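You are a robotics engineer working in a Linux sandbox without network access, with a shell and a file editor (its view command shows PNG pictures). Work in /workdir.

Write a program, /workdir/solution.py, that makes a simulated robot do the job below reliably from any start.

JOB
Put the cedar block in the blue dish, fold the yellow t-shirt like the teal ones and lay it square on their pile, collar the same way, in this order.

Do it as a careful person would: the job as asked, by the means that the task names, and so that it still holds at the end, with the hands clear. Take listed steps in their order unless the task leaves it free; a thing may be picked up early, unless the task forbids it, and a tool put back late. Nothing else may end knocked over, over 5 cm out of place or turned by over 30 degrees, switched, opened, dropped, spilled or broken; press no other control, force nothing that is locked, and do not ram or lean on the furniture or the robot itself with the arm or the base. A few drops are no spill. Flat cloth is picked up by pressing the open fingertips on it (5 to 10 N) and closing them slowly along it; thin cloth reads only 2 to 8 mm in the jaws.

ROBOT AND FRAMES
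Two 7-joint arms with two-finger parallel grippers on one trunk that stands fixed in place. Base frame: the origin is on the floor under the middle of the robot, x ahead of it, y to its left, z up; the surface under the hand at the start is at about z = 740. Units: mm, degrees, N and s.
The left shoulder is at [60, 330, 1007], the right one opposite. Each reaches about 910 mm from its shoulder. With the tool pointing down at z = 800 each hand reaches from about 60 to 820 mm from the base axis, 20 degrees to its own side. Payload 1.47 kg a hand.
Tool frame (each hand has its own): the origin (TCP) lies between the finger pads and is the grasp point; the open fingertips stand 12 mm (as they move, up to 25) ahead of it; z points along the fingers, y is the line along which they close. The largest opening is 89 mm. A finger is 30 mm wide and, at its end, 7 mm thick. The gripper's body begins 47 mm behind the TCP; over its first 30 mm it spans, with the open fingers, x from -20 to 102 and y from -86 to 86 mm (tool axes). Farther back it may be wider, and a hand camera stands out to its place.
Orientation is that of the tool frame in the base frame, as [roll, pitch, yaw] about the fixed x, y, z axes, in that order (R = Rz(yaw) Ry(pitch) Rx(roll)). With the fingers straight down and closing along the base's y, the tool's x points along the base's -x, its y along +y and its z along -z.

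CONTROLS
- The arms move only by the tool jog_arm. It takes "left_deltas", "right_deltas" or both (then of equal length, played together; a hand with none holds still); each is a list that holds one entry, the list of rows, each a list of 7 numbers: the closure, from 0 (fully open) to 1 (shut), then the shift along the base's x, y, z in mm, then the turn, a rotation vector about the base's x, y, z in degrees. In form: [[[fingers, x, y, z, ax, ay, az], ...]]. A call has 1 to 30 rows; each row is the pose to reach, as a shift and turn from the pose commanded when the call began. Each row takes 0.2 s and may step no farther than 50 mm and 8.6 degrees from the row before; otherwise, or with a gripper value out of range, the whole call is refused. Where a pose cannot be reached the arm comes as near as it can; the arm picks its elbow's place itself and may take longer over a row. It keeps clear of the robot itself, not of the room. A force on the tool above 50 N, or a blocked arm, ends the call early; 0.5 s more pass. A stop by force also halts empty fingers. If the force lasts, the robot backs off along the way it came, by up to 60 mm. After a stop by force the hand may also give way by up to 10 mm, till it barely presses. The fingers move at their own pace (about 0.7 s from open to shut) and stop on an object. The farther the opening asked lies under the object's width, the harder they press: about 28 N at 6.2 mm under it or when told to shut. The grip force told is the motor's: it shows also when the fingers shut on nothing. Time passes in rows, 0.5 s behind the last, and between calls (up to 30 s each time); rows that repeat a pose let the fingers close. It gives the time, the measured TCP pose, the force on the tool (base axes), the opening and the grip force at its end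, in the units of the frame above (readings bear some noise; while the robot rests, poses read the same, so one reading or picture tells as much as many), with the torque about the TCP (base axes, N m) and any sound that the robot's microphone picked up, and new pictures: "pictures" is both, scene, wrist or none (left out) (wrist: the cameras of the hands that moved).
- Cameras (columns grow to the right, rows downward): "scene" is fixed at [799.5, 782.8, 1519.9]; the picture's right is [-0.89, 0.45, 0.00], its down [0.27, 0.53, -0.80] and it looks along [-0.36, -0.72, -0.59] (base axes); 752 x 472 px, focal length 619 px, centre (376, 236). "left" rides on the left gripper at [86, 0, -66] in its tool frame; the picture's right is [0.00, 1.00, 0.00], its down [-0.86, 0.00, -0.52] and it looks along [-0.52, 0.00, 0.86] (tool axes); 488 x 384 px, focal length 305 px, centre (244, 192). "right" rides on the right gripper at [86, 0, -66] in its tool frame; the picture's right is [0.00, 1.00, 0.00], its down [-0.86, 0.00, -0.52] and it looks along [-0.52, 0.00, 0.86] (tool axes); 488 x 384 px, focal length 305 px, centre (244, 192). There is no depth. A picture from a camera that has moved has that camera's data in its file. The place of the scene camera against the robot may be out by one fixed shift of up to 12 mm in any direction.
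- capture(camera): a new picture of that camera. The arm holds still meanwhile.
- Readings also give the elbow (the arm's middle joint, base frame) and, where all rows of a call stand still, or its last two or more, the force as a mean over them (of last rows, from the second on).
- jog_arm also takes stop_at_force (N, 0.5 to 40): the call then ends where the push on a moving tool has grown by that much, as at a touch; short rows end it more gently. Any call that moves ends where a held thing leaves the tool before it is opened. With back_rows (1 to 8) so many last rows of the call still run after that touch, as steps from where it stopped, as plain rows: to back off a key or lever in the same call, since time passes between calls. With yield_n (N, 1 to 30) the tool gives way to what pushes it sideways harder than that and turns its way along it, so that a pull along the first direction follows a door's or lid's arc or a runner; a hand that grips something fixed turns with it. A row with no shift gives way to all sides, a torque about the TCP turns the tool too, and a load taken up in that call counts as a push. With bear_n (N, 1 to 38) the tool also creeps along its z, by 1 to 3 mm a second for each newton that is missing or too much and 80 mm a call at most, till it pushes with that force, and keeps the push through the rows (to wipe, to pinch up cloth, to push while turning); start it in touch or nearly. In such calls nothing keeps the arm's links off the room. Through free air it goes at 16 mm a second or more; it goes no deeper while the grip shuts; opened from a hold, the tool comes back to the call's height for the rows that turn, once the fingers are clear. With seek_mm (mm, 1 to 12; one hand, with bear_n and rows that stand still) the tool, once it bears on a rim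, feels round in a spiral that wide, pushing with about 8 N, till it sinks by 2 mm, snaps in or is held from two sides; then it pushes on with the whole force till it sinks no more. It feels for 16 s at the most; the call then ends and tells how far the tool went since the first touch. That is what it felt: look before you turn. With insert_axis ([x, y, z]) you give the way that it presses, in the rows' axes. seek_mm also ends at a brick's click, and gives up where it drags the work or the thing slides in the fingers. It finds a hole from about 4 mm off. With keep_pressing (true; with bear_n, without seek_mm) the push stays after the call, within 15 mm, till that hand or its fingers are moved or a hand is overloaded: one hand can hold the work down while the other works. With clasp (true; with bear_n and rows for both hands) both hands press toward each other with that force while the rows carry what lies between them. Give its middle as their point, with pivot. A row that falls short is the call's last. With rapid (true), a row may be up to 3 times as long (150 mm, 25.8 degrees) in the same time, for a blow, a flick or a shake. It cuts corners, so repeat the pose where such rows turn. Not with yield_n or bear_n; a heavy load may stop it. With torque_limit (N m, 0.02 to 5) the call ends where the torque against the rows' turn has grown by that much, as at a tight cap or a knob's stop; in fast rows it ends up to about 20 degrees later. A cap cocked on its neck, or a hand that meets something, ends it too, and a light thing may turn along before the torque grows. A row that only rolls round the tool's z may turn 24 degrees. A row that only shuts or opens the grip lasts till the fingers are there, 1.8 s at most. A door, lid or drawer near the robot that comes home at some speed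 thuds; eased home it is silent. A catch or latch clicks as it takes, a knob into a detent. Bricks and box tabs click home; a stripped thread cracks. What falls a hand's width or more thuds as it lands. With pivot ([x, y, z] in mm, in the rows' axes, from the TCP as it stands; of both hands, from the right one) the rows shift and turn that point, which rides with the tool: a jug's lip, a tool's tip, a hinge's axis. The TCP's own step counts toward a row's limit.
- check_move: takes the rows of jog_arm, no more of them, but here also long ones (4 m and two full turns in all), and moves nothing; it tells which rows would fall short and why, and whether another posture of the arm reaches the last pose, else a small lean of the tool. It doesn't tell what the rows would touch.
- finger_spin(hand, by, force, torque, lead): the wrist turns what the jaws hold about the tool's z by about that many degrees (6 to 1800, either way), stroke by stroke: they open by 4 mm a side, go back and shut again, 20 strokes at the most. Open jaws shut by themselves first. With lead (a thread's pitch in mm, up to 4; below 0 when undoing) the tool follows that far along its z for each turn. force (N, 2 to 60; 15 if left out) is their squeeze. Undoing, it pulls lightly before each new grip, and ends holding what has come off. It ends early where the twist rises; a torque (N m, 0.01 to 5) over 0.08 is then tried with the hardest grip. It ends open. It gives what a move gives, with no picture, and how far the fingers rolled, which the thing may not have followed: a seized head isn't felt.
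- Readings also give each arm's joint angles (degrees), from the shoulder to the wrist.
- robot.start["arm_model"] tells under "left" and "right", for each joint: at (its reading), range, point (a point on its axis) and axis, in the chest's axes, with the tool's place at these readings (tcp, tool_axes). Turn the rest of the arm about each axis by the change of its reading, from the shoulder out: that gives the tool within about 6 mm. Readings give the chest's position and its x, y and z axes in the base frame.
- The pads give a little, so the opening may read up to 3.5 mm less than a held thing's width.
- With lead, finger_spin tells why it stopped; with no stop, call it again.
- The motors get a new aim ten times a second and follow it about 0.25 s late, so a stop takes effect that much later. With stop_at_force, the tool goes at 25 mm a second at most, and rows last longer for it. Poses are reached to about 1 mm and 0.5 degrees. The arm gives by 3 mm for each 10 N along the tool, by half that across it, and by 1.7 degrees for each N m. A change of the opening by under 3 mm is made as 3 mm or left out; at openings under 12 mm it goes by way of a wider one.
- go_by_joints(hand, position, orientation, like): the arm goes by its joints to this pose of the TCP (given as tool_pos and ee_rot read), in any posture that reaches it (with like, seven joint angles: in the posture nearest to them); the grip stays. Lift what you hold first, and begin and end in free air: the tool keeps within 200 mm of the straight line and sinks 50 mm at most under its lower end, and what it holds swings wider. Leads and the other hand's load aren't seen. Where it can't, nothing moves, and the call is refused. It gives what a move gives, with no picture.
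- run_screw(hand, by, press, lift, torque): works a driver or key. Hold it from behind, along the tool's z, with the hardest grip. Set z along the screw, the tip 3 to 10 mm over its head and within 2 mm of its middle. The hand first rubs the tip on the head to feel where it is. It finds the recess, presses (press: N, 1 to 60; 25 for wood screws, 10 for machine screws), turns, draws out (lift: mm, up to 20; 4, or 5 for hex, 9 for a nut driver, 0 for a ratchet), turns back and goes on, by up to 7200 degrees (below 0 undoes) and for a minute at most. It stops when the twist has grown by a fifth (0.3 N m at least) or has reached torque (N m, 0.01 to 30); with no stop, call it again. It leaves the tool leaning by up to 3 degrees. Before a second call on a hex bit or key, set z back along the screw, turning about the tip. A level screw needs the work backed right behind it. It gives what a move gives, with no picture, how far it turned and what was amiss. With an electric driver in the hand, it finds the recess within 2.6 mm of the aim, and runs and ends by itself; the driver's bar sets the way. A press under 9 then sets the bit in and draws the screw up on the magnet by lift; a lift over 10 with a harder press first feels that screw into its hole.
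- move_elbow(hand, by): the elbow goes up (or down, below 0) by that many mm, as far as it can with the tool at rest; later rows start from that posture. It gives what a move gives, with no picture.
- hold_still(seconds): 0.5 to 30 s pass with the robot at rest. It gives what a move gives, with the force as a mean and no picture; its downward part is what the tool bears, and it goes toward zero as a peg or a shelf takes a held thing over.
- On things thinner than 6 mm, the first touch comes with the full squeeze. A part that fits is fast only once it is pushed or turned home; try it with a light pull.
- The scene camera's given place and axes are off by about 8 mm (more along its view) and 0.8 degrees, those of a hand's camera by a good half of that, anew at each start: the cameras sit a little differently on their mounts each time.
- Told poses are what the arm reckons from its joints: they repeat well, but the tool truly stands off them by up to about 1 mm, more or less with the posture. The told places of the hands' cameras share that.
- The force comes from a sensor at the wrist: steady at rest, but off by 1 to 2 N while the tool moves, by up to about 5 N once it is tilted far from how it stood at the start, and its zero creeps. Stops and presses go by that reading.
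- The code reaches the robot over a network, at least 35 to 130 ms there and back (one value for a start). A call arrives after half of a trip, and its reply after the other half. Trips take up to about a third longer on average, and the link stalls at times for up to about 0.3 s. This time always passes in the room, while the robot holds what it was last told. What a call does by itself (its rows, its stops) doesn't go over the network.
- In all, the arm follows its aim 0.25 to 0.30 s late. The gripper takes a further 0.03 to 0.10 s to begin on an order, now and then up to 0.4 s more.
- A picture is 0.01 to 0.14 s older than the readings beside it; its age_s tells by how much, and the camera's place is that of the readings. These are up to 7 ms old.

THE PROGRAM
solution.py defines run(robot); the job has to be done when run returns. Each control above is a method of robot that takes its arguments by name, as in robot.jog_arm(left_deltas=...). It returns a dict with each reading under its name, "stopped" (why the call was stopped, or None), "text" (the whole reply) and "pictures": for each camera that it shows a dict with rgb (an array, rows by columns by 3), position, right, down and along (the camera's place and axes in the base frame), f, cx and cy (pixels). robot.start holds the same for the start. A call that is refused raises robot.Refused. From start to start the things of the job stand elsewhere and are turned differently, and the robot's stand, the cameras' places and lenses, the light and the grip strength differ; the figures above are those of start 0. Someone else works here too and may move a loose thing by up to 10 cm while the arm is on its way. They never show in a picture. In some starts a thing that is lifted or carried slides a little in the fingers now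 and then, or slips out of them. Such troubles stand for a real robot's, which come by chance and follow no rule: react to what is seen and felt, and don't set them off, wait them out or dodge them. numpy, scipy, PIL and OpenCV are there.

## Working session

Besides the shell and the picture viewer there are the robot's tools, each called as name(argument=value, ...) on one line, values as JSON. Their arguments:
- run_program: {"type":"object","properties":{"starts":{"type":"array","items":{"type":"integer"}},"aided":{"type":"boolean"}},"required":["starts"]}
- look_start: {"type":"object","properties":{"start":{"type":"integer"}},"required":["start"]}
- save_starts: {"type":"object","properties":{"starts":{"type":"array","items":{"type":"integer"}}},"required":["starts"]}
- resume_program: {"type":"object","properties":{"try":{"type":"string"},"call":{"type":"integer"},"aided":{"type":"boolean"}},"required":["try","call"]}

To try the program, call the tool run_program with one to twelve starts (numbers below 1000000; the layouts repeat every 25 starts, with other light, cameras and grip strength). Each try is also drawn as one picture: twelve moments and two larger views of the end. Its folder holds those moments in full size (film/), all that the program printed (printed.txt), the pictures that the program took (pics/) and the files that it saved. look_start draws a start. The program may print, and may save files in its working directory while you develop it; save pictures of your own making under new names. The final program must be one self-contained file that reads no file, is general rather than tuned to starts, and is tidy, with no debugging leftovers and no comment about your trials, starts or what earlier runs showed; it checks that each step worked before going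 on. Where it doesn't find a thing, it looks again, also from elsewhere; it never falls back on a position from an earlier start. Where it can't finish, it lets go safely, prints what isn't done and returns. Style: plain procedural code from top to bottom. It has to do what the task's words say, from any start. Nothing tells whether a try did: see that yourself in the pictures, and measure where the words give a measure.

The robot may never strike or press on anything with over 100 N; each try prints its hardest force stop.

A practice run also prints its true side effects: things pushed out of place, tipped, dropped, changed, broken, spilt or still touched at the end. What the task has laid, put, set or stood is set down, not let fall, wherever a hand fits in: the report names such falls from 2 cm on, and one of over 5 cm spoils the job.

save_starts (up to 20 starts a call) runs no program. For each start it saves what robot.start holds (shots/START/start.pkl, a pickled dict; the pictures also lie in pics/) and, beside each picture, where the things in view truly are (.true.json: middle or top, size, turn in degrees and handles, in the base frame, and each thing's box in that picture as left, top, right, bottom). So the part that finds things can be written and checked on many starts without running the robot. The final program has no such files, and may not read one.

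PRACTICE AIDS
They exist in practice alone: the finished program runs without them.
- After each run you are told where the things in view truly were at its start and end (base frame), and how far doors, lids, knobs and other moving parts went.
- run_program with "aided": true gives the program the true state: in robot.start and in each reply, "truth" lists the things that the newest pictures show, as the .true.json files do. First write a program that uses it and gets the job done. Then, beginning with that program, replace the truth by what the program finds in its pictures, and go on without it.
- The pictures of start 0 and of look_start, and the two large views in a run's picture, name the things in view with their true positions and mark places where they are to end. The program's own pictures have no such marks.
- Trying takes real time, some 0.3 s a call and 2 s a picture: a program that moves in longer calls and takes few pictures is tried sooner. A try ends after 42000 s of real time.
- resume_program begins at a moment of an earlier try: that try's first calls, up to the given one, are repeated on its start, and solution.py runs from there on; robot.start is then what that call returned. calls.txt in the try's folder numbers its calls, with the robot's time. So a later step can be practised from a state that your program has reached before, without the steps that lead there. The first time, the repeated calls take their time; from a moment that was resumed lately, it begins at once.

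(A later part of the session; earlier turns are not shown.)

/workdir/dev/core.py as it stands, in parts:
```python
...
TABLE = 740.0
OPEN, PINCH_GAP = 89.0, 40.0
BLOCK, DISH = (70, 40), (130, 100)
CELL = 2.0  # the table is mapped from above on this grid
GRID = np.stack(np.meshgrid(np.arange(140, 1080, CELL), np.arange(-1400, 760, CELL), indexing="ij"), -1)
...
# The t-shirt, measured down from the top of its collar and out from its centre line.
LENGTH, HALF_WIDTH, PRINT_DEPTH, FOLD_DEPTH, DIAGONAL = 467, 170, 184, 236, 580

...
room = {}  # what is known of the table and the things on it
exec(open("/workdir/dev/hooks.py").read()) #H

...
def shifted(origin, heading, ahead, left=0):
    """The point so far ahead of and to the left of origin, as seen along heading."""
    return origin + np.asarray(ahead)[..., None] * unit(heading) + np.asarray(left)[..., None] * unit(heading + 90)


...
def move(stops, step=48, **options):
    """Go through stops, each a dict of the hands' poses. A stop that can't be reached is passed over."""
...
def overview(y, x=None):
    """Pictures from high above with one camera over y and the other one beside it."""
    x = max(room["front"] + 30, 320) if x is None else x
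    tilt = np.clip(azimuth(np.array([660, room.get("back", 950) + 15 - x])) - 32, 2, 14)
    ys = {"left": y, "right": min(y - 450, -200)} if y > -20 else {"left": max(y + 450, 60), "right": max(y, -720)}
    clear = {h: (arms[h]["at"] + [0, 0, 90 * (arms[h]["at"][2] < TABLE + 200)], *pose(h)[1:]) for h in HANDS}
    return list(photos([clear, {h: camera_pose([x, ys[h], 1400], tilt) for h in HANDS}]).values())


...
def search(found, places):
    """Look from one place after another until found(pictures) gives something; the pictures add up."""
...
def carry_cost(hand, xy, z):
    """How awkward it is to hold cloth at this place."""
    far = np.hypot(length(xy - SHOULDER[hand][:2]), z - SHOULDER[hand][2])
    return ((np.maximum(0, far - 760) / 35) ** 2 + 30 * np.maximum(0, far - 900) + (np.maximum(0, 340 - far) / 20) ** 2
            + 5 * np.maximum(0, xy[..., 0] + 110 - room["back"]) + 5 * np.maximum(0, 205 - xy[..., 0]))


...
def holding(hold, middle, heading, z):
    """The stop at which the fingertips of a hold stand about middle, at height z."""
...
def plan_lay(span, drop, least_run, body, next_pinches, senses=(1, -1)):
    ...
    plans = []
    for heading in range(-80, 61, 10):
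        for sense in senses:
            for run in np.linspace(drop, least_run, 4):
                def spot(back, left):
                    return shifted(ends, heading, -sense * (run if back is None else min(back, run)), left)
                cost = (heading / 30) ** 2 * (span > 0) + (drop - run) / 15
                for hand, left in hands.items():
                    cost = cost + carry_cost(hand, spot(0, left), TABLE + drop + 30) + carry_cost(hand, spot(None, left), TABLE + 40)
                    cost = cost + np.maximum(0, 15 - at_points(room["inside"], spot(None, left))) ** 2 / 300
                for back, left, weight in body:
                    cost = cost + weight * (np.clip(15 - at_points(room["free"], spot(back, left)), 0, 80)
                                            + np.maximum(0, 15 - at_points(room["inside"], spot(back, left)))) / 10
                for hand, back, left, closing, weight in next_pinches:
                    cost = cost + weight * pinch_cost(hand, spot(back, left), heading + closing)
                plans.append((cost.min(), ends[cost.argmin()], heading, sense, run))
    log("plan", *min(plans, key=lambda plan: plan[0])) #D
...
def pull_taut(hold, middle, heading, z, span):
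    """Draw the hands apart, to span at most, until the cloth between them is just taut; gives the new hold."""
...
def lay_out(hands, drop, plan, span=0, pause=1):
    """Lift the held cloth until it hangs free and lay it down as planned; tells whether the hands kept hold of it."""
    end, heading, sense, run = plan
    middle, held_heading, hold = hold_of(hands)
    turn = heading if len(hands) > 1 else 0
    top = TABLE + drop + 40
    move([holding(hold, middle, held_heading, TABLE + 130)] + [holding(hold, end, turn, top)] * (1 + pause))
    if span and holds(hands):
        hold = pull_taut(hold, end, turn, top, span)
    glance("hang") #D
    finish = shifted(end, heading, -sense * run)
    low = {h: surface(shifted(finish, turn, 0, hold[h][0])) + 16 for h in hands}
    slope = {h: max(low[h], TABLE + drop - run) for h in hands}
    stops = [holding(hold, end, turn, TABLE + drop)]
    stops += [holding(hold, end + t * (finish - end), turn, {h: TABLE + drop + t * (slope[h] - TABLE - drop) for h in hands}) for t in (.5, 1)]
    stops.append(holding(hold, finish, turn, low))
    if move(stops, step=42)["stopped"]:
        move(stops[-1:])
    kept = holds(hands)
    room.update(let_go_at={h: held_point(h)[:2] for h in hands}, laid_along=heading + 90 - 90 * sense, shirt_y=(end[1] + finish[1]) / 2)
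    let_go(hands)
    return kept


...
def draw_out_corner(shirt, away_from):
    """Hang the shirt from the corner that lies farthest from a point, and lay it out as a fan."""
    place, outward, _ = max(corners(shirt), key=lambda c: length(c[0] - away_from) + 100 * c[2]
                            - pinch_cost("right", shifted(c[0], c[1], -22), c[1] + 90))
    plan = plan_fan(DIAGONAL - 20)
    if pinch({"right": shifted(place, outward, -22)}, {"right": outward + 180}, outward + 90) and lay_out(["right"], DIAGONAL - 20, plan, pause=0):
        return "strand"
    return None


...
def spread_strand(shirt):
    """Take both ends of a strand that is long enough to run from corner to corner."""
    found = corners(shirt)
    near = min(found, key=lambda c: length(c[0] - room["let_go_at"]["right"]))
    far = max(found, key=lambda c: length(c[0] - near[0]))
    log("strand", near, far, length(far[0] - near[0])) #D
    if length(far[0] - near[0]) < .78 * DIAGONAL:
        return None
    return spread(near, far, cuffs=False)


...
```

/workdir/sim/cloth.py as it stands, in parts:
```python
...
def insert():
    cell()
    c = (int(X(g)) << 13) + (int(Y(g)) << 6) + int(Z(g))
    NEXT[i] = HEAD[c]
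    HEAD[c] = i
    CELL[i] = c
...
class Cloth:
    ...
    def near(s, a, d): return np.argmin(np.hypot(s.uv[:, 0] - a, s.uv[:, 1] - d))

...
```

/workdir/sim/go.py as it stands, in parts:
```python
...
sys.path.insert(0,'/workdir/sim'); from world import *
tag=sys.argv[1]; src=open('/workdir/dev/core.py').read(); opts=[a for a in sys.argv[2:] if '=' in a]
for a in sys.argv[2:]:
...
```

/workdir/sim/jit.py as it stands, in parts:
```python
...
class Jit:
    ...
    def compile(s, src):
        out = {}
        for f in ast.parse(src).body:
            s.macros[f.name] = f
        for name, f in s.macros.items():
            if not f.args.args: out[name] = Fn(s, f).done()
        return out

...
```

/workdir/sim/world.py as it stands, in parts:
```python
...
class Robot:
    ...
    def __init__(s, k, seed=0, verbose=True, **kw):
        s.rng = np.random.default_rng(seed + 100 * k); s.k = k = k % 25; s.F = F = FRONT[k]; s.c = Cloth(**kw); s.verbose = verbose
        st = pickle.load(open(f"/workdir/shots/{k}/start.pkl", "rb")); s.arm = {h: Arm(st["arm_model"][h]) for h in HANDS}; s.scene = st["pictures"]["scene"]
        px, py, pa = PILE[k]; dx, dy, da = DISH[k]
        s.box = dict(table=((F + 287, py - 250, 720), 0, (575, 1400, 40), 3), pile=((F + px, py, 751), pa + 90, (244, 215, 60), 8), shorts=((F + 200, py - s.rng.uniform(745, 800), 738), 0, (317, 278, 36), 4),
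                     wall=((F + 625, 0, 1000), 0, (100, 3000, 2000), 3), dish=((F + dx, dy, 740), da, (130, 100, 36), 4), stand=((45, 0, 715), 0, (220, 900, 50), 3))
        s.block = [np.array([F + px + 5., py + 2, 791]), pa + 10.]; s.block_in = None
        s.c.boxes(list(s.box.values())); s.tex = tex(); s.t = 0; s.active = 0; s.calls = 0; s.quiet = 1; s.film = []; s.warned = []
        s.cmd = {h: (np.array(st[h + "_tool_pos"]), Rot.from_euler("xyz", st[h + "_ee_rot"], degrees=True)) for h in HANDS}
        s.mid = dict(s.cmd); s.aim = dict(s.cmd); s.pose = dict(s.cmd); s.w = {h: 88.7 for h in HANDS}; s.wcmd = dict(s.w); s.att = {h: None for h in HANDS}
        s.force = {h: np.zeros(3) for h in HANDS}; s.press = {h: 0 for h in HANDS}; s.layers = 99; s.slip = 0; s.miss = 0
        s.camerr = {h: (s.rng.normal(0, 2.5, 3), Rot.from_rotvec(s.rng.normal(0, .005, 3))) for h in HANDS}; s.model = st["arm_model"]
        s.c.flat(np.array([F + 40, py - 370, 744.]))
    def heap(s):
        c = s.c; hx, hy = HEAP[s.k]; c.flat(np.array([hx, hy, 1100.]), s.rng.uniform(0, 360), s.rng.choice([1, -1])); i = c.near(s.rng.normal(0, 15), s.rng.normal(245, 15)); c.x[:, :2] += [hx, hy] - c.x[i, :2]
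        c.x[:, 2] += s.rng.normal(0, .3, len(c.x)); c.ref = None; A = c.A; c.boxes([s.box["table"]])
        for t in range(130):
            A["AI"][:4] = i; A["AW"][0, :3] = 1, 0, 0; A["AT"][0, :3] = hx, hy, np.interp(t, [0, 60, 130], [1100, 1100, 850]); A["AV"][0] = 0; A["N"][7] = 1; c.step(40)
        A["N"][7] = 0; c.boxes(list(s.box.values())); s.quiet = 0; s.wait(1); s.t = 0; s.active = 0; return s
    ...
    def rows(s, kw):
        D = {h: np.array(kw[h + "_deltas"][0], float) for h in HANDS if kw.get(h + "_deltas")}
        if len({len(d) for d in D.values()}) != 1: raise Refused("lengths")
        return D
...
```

View /workdir/tmp/L/0_0/all.png

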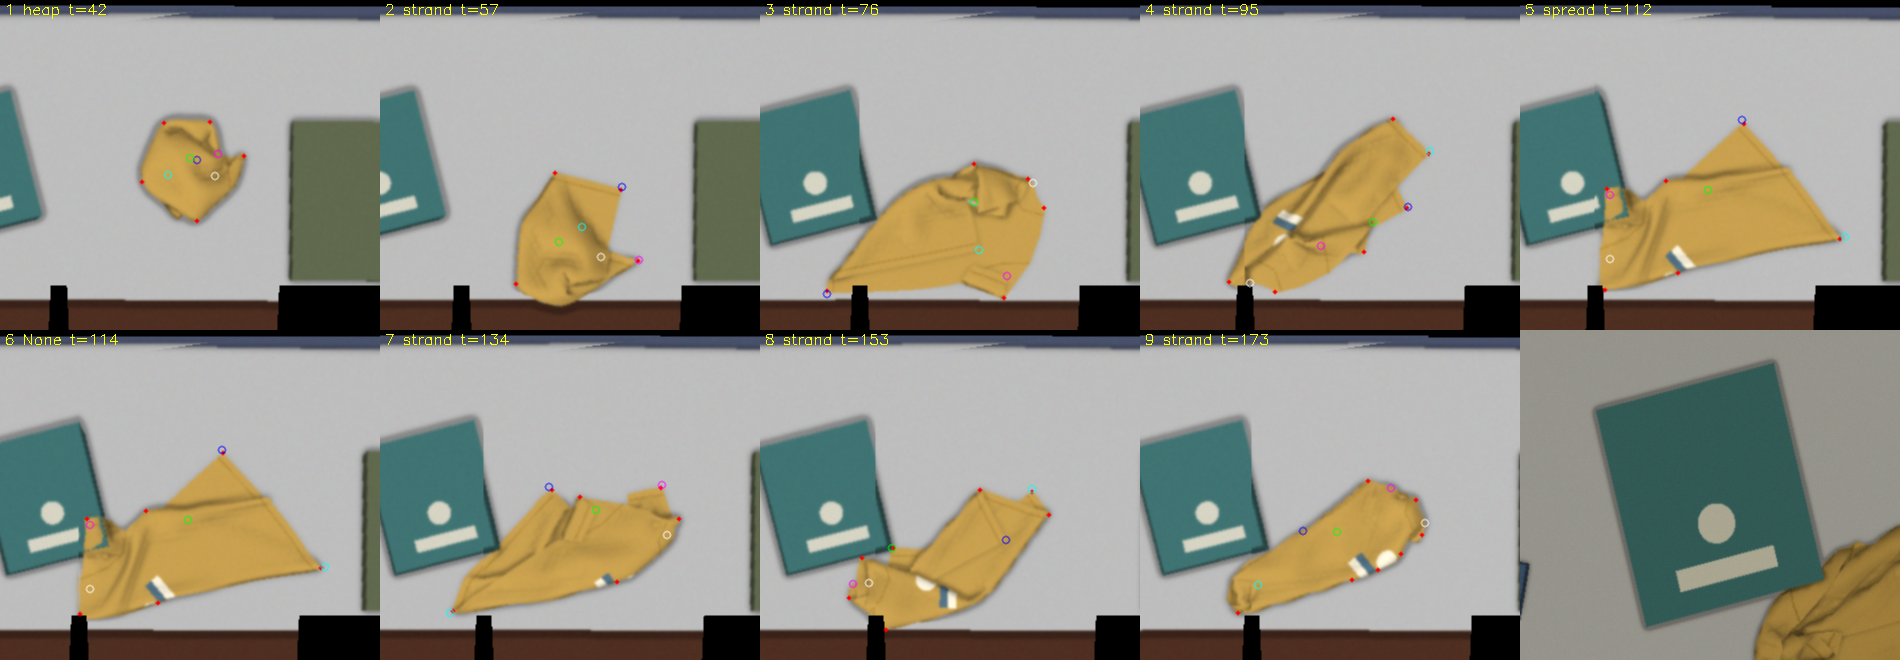

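```bash
cd /workdir; cat > dev/ed.py <<'E'
class Ed:
    def __init__(s,f='/workdir/dev/core.py'): s.f=f; s.s=open(f).read()
    def __call__(s,a,b):
        assert s.s.count(a)==1,(a,s.s.count(a)); s.s=s.s.replace(a,b)
    def func(s,name,new):
        import re
        m=re.search(r'^def %s\(.*?(?=^\S|\Z)'%name,s.s,re.S|re.M)
        i=m.start(); m2=re.compile(r'^\S',re.M).search(s.s,s.s.index('\n',i)+1); j=m2.start() if m2 else len(s.s)
        s.s=s.s[:i]+(new.strip('\n')+'\n\n\n' if new else '')+s.s[j:]
    def save(s): open(s.f,'w').write(s.s)
E
python3 - <<'E'
import sys; sys.path.insert(0,'/workdir/dev'); from ed import Ed
e=Ed()
e("184, 236, 580","184, 236, 530")
e.s=e.s.replace(".78 * DIAGONAL",".82 * DIAGONAL").replace("DIAGONAL - 20","DIAGONAL")
e('{"left": y, "right": min(y - 450, -200)} if y > -20 else {"left": max(y + 450, 60), "right": max(y, -720)}','{"left": y, "right": min(y - 410, -200)} if y > -20 else {"left": max(y + 410, 40), "right": max(y, -720)}')
e('''                    cost = cost + carry_cost(hand, spot(0, left), TABLE + drop + 30) +''','''                    cost = cost + carry_cost(hand, spot(-SWEEP, left), TABLE + drop + 30) +''')
e("OPEN, PINCH_GAP = 89.0, 40.0\n","OPEN, PINCH_GAP = 89.0, 40.0\nSWEEP = 45  # hanging cloth is dragged this far as it touches down, so that its low end trails\n")
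e('''    move([holding(hold, middle, held_heading, TABLE + 130)] + [holding(hold, end, turn, top)] * (1 + pause))''','''    start = shifted(end, heading, sense * SWEEP)
    move([holding(hold, middle, held_heading, TABLE + 130)] + [holding(hold, start, turn, top)] * (1 + pause))''')
e("pull_taut(hold, end, turn, top, span)","pull_taut(hold, start, turn, top, span)")
e('''    slope = {h: max(low[h], TABLE + drop - run) for h in hands}
    stops = [holding(hold, end, turn, TABLE + drop)]
    stops += [holding(hold, end + t * (finish - end), turn, {h: TABLE + drop + t * (slope[h] - TABLE - drop) for h in hands}) for t in (.5, 1)]
    stops.append(holding(hold, finish, turn, low))
''','''    stops = [holding(hold, shifted(end, heading, -sense * back), turn, {h: max(low[h], TABLE + drop - sunk) for h in hands})
             for back, sunk in ((-SWEEP, -8), (35, 40), (run / 2, run / 2), (run, run), (run, drop))]
''')
e.save()
w=Ed('/workdir/sim/world.py')
w("i = c.near(s.rng.normal(0, 15), s.rng.normal(245, 15))","i = c.near(s.rng.normal(*s.grab[:2]), s.rng.normal(*s.grab[2:]))")
w("s.layers = 99;","s.grab = (-45, 8, 300, 8); s.layers = 99;")
w.save()
E
cd sim; (timeout 560 python3 go.py L 0:0 2:1 5:2 6:0 13:1 > ../tmp/o1 2>&1 &  timeout 560 python3 go.py L 1:0 3:1 8:2 10:0 14:1 > ../tmp/o2 2>&1; wait); cat ../tmp/o1 ../tmp/o2
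```

```text
The shirt does not lie folded on the pile.
0:0 t 207 active 106 real 101 9 ['heap', 'strand', 'strand', 'spread', 'flat', 'strand', 'strand', 'strand', 'strand']  [] []
The shirt does not lie folded on the pile.
2:1 t 143 active 63 real 64 9 ['heap', 'strand', 'strand', 'spread', 'spread', 'spread', None, None, None]  [] []
The shirt does not lie folded on the pile.
5:2 t 196 active 79 real 70 9 ['heap', None, 'strand', 'spread', 'spread', 'flat', 'halved', 'halved', 'strand']  [] []
The shirt does not lie folded on the pile.
6:0 t 213 active 110 real 94 9 ['heap', 'strand', 'strand', 'strand', 'spread', 'flat', 'flat', 'strand', 'spread']  [] []
/workdir/sim/world.py:28: RuntimeWarning: divide by zero encountered in scalar divide
  w = np.clip(room / .3, .02, 1); J = J * w; e *= min(1, 80 / np.linalg.norm(e))
The shirt does not lie folded on the pile.
13:1 t 232 active 144 real 203 9 ['heap', 'strand', 'strand', 'strand', 'strand', 'strand', 'spread', 'spread', None]  [] ['right falls short', 'right presses hard']
/workdir/sim/world.py:28: RuntimeWarning: divide by zero encountered in scalar divide
  w = np.clip(room / .3, .02, 1); J = J * w; e *= min(1, 80 / np.linalg.norm(e))
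The shirt does not lie folded on the pile.
1:0 t 232 active 63 real 73 9 ['heap', None, 'strand', 'strand', 'spread', None, 'strand', None, 'strand']  [] ['hands close', 'left falls short']
The shirt does not lie folded on the pile.
3:1 t 207 active 108 real 108 9 ['heap', 'strand', 'strand', 'strand', 'strand', 'strand', 'strand', 'strand', 'strand']  [] []
The shirt does not lie folded on the pile.
8:2 t 206 active 96 real 83 9 ['heap', None, 'strand', 'spread', 'flat', 'flat', 'strand', 'strand', 'strand']  [] ['left falls short']
The shirt does not lie folded on the pile.
10:0 t 140 active 47 real 52 6 ['heap', None, 'strand', 'strand', 'strand', 'spread']  [] ['right falls short']
The shirt does not lie folded on the pile.
14:1 t 208 active 121 real 118 9 ['heap', 'strand', 'strand', 'strand', 'strand', 'strand', 'strand', 'strand', 'strand']  [] []
```

```bash
cd /workdir; cat > tmp/rows.py <<'E'
import sys,glob,cv2,numpy as np
out,sc,n=sys.argv[1],float(sys.argv[2]),int(sys.argv[3]); rows=[]
for d in sys.argv[4:]:
    fs=sorted(glob.glob(d+'/v[0-9]*.png'))[1:][:n]; ims=[cv2.resize(cv2.imread(f),None,fx=sc,fy=sc,interpolation=cv2.INTER_AREA) for f in fs] or [np.zeros((round(330*sc),round(380*sc),3),'u1')]
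    cv2.putText(ims[0],d.split('/')[-1],(4,ims[0].shape[0]-5),0,.45,(255,255,255)); rows.append(np.hstack(ims+[ims[0]*0]*(n-len(ims))))
cv2.imwrite(out,np.vstack(rows))
E
python3 tmp/rows.py tmp/a.png .62 8 tmp/L/{0_0,2_1,5_2,6_0,13_1,3_1,8_2,14_1}
```

```text
(no output)
```

View /workdir/tmp/a.png

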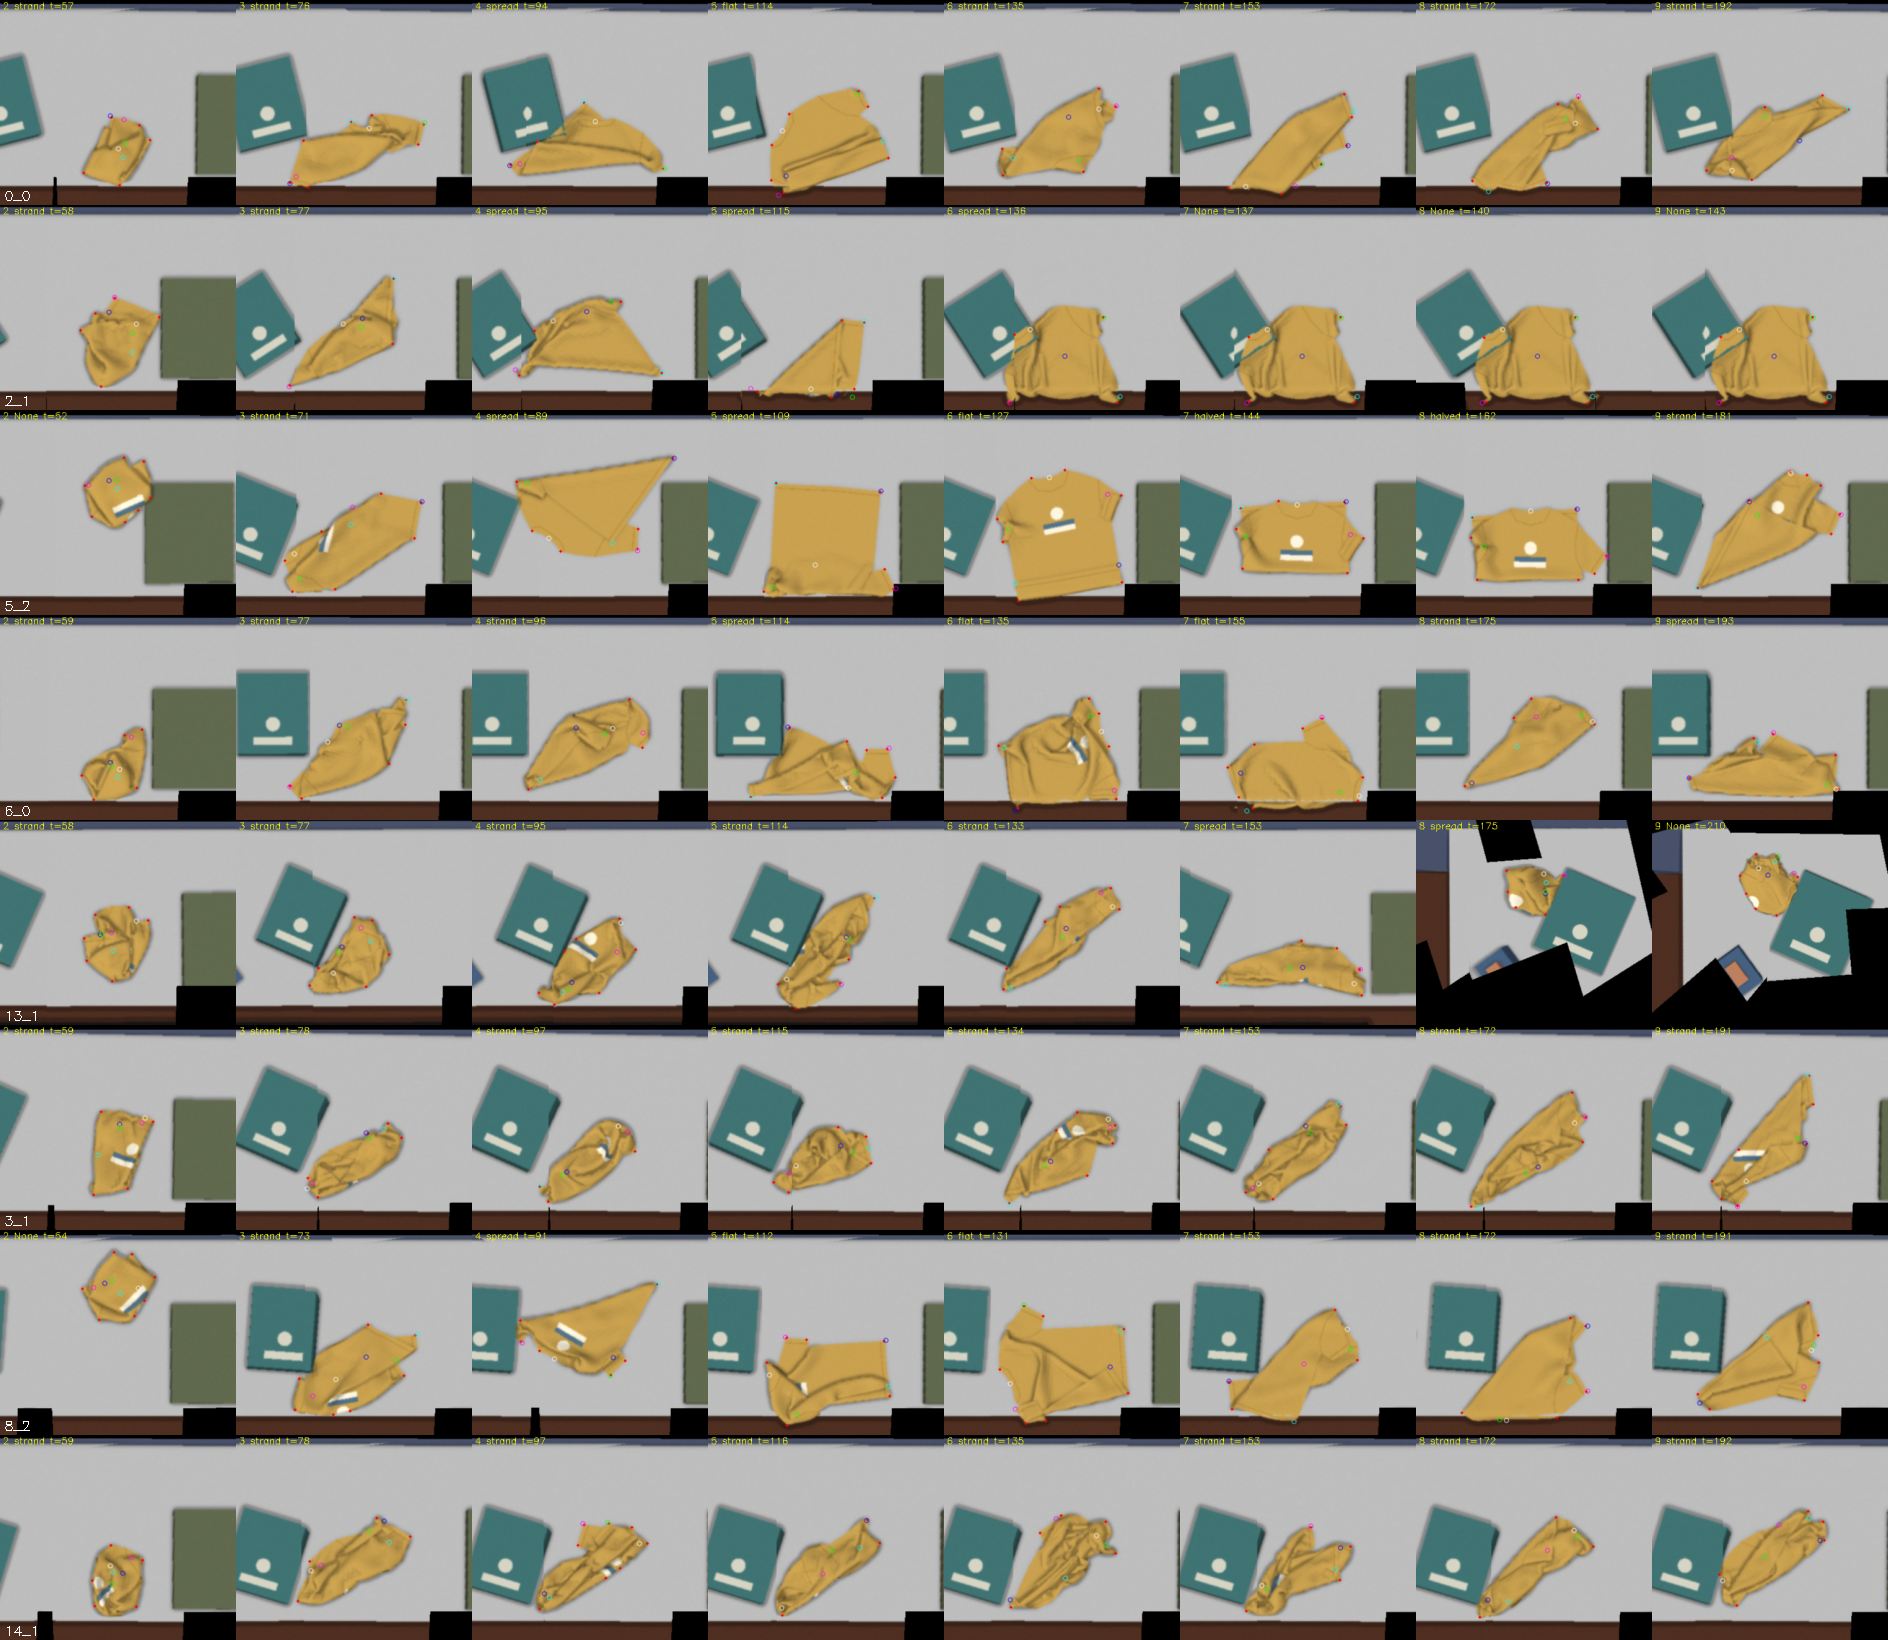

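```bash
cd /workdir; for d in 13_1 1_0 8_2 10_0; do echo "== $d"; grep -n -m1 -B6 -A4 '!!' tmp/L/$d/log.txt | cut -c1-230; done; grep -v '   |' tmp/L/2_1/log.txt | tail -22 | cut -c1-170
```

```text
== 13_1
109-156.8       | l [304, 20, 768] w39.9 f[0, 0, 0] q[42, 9, 9, 145, -3, 26, -13] r [408, -231, 768] w39.9 f[0, 0, 0] q[3, 5, 13, 151, -3, 24, 87] 
110-159.2       | l [304, 20, 766] w12.0 f[0, 0, 7] q[43, 9, 8, 145, -3, 26, -13] r [408, -231, 766] w16.0 f[0, 0, 7] q[4, 4, 11, 152, -2, 24, 87] 
111-163.0       | l [215, 511, 1172] w12.0 f[0, 0, 0] q[32, -61, -30, 114, -30, 120, -89] r [214, 238, 1172] w16.0 f[0, 0, -1] q[62, 27, 23, 49, -11, 99, 171] 
112-167.0       | l [215, 601, 1174] w12.0 f[0, -63, 0] q[33, -57, -40, 104, -38, 120, -102] r [215, 151, 1174] w16.0 f[0, 63, -2] q[72, 11, 0, 69, 0, 100, 164] 
113-170.9       | l [630, 601, 780] w12.0 f[0, -65, 7] q[114, -67, -115, 81, -61, 71, -85] r [628, 149, 822] w16.0 f[0, 65, -8] q[42, 62, -5, 47, 5, 63, 130] 
114-172.5       | l [630, 601, 850] w44.8 f[0, 0, 0] q[112, -65, -106, 79, -62, 80, -85] r [624, 146, 892] w44.8 f[0, 0, 0] q[42, 58, -4, 43, 3, 71, 130] 
115:172.5 !! right falls short: 16 at [624. 146. 982.] q [ 40.  70.  -0.   6.   0.  95. 132.]
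116-173.5       | l [630, 601, 940] w44.8 f[0, 0, 0] q[113, -61, -100, 71, -60, 91, -87] r [610, 134, 976] w44.8 f[0, 0, 0] q[40, 70, 0, 6, 0, 95, 132] 
117-173.5 SHORT 1 of 15 564 
118-174.3       | l [602, 582, 970] w88.7 f[0, 0, 0] q[104, -58, -93, 81, -56, 90, -77] r [589, 111, 1002] w88.7 f[0, 0, 0] q[41, 72, 0, -3, -3, 105, 124] 
119-174.3 SHORT 0 of 13 523 
== 1_0
74- 91.9 pinch right [ 655. -507.] yaw -57 tilt 0.0 askew 1
75- 95.5       | l [420, -138, 768] w39.9 f[0, 0, 0] q[42, 38, 12, 98, -10, 44, 2] r [655, -507, 768] w39.9 f[0, 0, 0] q[-9, 43, -9, 89, 9, 48, 35] 
76- 97.9       | l [420, -138, 766] w12.0 f[0, 0, 7] q[44, 38, 10, 98, -9, 44, 0] r [656, -506, 766] w8.0 f[0, 0, 7] q[-10, 43, -8, 89, 7, 48, 36] 
77-100.7       | l [254, -337, 1130] w12.0 f[0, -1, -1] q[69, 34, 10, 50, -6, 77, 16] r [475, -724, 1132] w8.0 f[0, 1, -1] q[-36, 24, -11, 58, 5, 98, 13] 
78-104.6       | l [580, -158, 780] w12.0 f[0, 0, 0] q[43, 64, 1, 49, -1, 66, -17] r [794, -535, 780] w8.0 f[0, 0, 0] q[-15, 68, -1, 45, 1, 55, 43] 
79-106.2       | l [580, -157, 850] w44.8 f[0, 0, 0] q[43, 60, 1, 44, -1, 75, -17] r [787, -533, 849] w44.8 f[0, 0, 0] q[-15, 60, -1, 48, 0, 60, 43] 
80:106.2 !! left falls short: 8 at [ 579. -157.  940.] q [ 43.  72.  -0.   9.   0.  98. -17.]
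81-107.3       | l [571, -149, 937] w44.8 f[0, 0, 0] q[43, 72, 0, 9, 0, 98, -17] r [787, -533, 939] w44.8 f[0, 0, 0] q[-16, 63, 0, 27, 0, 77, 43] 
82-107.3 SHORT 1 of 15 558 
83-108.3       | l [559, -138, 966] w88.7 f[0, 0, 0] q[44, 75, -1, -3, 0, 106, -12] r [752, -525, 968] w88.7 f[0, 0, 0] q[-15, 41, 0, 62, 0, 62, 39] 
84-108.3 SHORT 0 of 13 512 
== 8_2
63- 73.0 pinch right [ 533. -416.] yaw -60 tilt 0.0 askew -1
64- 76.4       | l [324, -59, 768] w39.9 f[0, 0, 0] q[44, 20, 11, 128, -7, 32, 0] r [533, -416, 768] w39.9 f[0, 0, 0] q[4, 22, -14, 126, 9, 33, 43] 
65- 78.7       | l [324, -59, 766] w12.0 f[0, 0, 7] q[46, 20, 10, 128, -6, 32, -1] r [533, -416, 766] w4.0 f[0, 0, 7] q[2, 22, -12, 126, 8, 33, 44] 
66- 81.7       | l [218, -282, 1131] w12.0 f[0, 0, -1] q[69, 32, 12, 48, -7, 92, 7] r [361, -674, 1132] w4.0 f[0, 0, -1] q[-24, -3, -24, 93, -1, 90, 23] 
67- 85.6       | l [571, -157, 780] w12.0 f[0, 0, 0] q[43, 63, 1, 50, -1, 66, -27] r [713, -546, 780] w4.0 f[0, 0, 0] q[-17, 57, -3, 62, 3, 61, 51] 
68- 87.3       | l [571, -157, 850] w44.8 f[0, 0, 0] q[43, 60, 1, 45, 0, 75, -27] r [713, -546, 850] w44.8 f[0, 0, 0] q[-17, 52, -2, 58, 2, 69, 52] 
69: 87.3 !! left falls short: 6 at [ 571. -157.  940.] q [ 44.  60.   0.  29.  -0.  90. -28.]
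70- 88.3       | l [568, -154, 939] w44.8 f[0, 0, 0] q[44, 60, 0, 29, 0, 90, -28] r [713, -546, 940] w44.8 f[0, 0, 0] q[-17, 52, -2, 45, 2, 84, 52] 
71- 88.3 SHORT 1 of 15 565 
72- 91.6       | l [295, 40, 1295] w88.7 f[0, 0, 0] q[50, -27, 15, 100, -28, 88, 61] r [295, -408, 1295] w88.7 f[0, 0, 0] q[-7, -59, -8, 119, 2, 82, -14] 
73- 91.6 ===== 4 ['heap', None, 'strand', 'spread'] area 68376.0 [{'own_corners': [[478.0, -434.0, 742.0], [717.0, -577.0, 742.0], [421.0, -424.0, 742.0], [527.0, -139.0, 744.0]], 'neck': [475.0, -243.0, 745.0]}]
== 10_0
85-109.8 pinch right [ 691. -354.] yaw -47 tilt 0.0 askew -2
86-113.4       | l [372, -37, 768] w39.9 f[0, 0, 0] q[37, 22, 13, 126, -9, 33, 11] r [691, -354, 768] w39.9 f[0, 0, 0] q[6, 46, -11, 85, 10, 50, 39] 
87-115.7       | l [372, -37, 766] w8.0 f[0, 0, 7] q[39, 22, 11, 126, -7, 33, 10] r [690, -355, 766] w4.0 f[0, 0, 7] q[4, 45, -9, 86, 8, 50, 40] 
88-118.9       | l [237, -220, 1132] w8.0 f[0, -1, -1] q[63, 27, 15, 54, -7, 100, 6] r [391, -642, 1132] w4.0 f[0, 1, -1] q[-22, -3, -20, 93, -1, 90, 30] 
89-122.8       | l [589, -92, 780] w8.0 f[0, 0, 0] q[38, 54, 0, 67, 0, 59, -31] r [743, -515, 780] w4.0 f[0, 0, 0] q[-14, 64, -2, 50, 2, 67, 56] 
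90-124.5       | l [589, -92, 850] w44.8 f[0, 0, 0] q[38, 49, 0, 64, 0, 67, -31] r [743, -515, 850] w44.8 f[0, 0, 0] q[-14, 60, -2, 44, 1, 75, 57] 
91:124.5 !! right falls short: 14 at [ 743. -515.  940.] q [-15.  66.  -0.  19.   0.  95.  57.]
92-125.5       | l [589, -92, 940] w44.8 f[0, 0, 0] q[38, 47, 0, 53, 0, 80, -31] r [737, -513, 938] w44.8 f[0, 0, 0] q[-15, 66, 0, 19, 0, 94, 57] 
93-125.5 SHORT 1 of 15 565 
94-126.4       | l [567, -80, 970] w88.7 f[0, 0, 0] q[40, 35, -1, 69, 0, 73, -25] r [712, -503, 968] w88.7 f[0, 0, 0] q[-14, 75, 2, -3, -3, 108, 52] 
95-126.4 SHORT 0 of 13 526 
 77.0 pinch right [ 705. -238.] yaw -42 tilt 0.0 askew 2
 95.3 ===== 4 ['heap', 'strand', 'strand', 'spread'] area 69028.0 [{'own_corners': [[616.0, -105.0, 742.0], [419.0, -350.0, 742.0], [648.0, -185.0, 742.0], [429.0, 124.0,
 95.3 hem (np.float64(0.5397556555549855), array([ 533., -282.]), np.float64(-240.14792373081733), np.float64(132.59336333316233))
 95.3 spread cost 0.85
 95.3 plan 1.67 [740. -80.] 0 1 370.0
 95.3 pinch left [424.  95.] yaw -53 tilt 0.0 askew 2
 95.3 pinch right [ 634. -199.] yaw -52 tilt 0.0 askew 2
115.6 ===== 5 ['heap', 'strand', 'strand', 'spread', 'spread'] area 45160.0 [{'own_corners': [[349.0, -177.0, 718.0], [584.0, -268.0, 742.0], [340.0, -229.0, 605.0], [368
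115.6 hem (np.float64(0.615726467639053), array([362., -80.]), np.float64(1.4688007143858215), np.float64(156.05127362504928))
115.6 spread cost 177.2
115.6 plan 1.67 [740. -80.] 0 1 370.0
115.6 pinch left [357.  54.] yaw -58 tilt 0.0 askew -2
115.6 pinch right [ 567. -250.] yaw -56 tilt 0.0 askew -1
136.1 ===== 6 ['heap', 'strand', 'strand', 'spread', 'spread', 'spread'] area 85928.0 [{'own_corners': [[473.0, -34.0, 742.0], [342.0, -212.0, 673.0], [597.0, -159.0, 742
136.1 hem (np.float64(0.9744444444444444), array([322., -27.]), np.float64(0.0), np.float64(175.0))
137.5 ===== 7 ['heap', 'strand', 'strand', 'spread', 'spread', 'spread', None] area 87476.0 [{'own_corners': [[473.0, -34.0, 742.0], [342.0, -212.0, 673.0], [597.0, -159.
137.5 hem (np.float64(0.9689285700226855), array([324., -32.]), np.float64(-0.6820603931726481), np.float64(168.01190434013895))
140.3 ===== 8 ['heap', 'strand', 'strand', 'spread', 'spread', 'spread', None, None] area 86668.0 [{'own_corners': [[473.0, -34.0, 742.0], [342.0, -212.0, 673.0], [597.0,
140.3 hem (np.float64(0.9533739822285574), array([322., -32.]), np.float64(-0.6986943829834757), np.float64(164.01219466856725))
143.1 ===== 9 ['heap', 'strand', 'strand', 'spread', 'spread', 'spread', None, None, None] area 87540.0 [{'own_corners': [[473.0, -34.0, 742.0], [342.0, -212.0, 673.0], [
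143.1 hem (np.float64(0.9711210316581592), array([323., -32.]), np.float64(-0.3410422788588505), np.float64(168.00297616411441))
143.1 end [{'own_corners': [[473.0, -34.0, 742.0], [342.0, -212.0, 673.0], [597.0, -159.0, 742.0], [323.0, 144.0, 724.0]], 'neck': [558.0, 79.0, 783.0]}]
```

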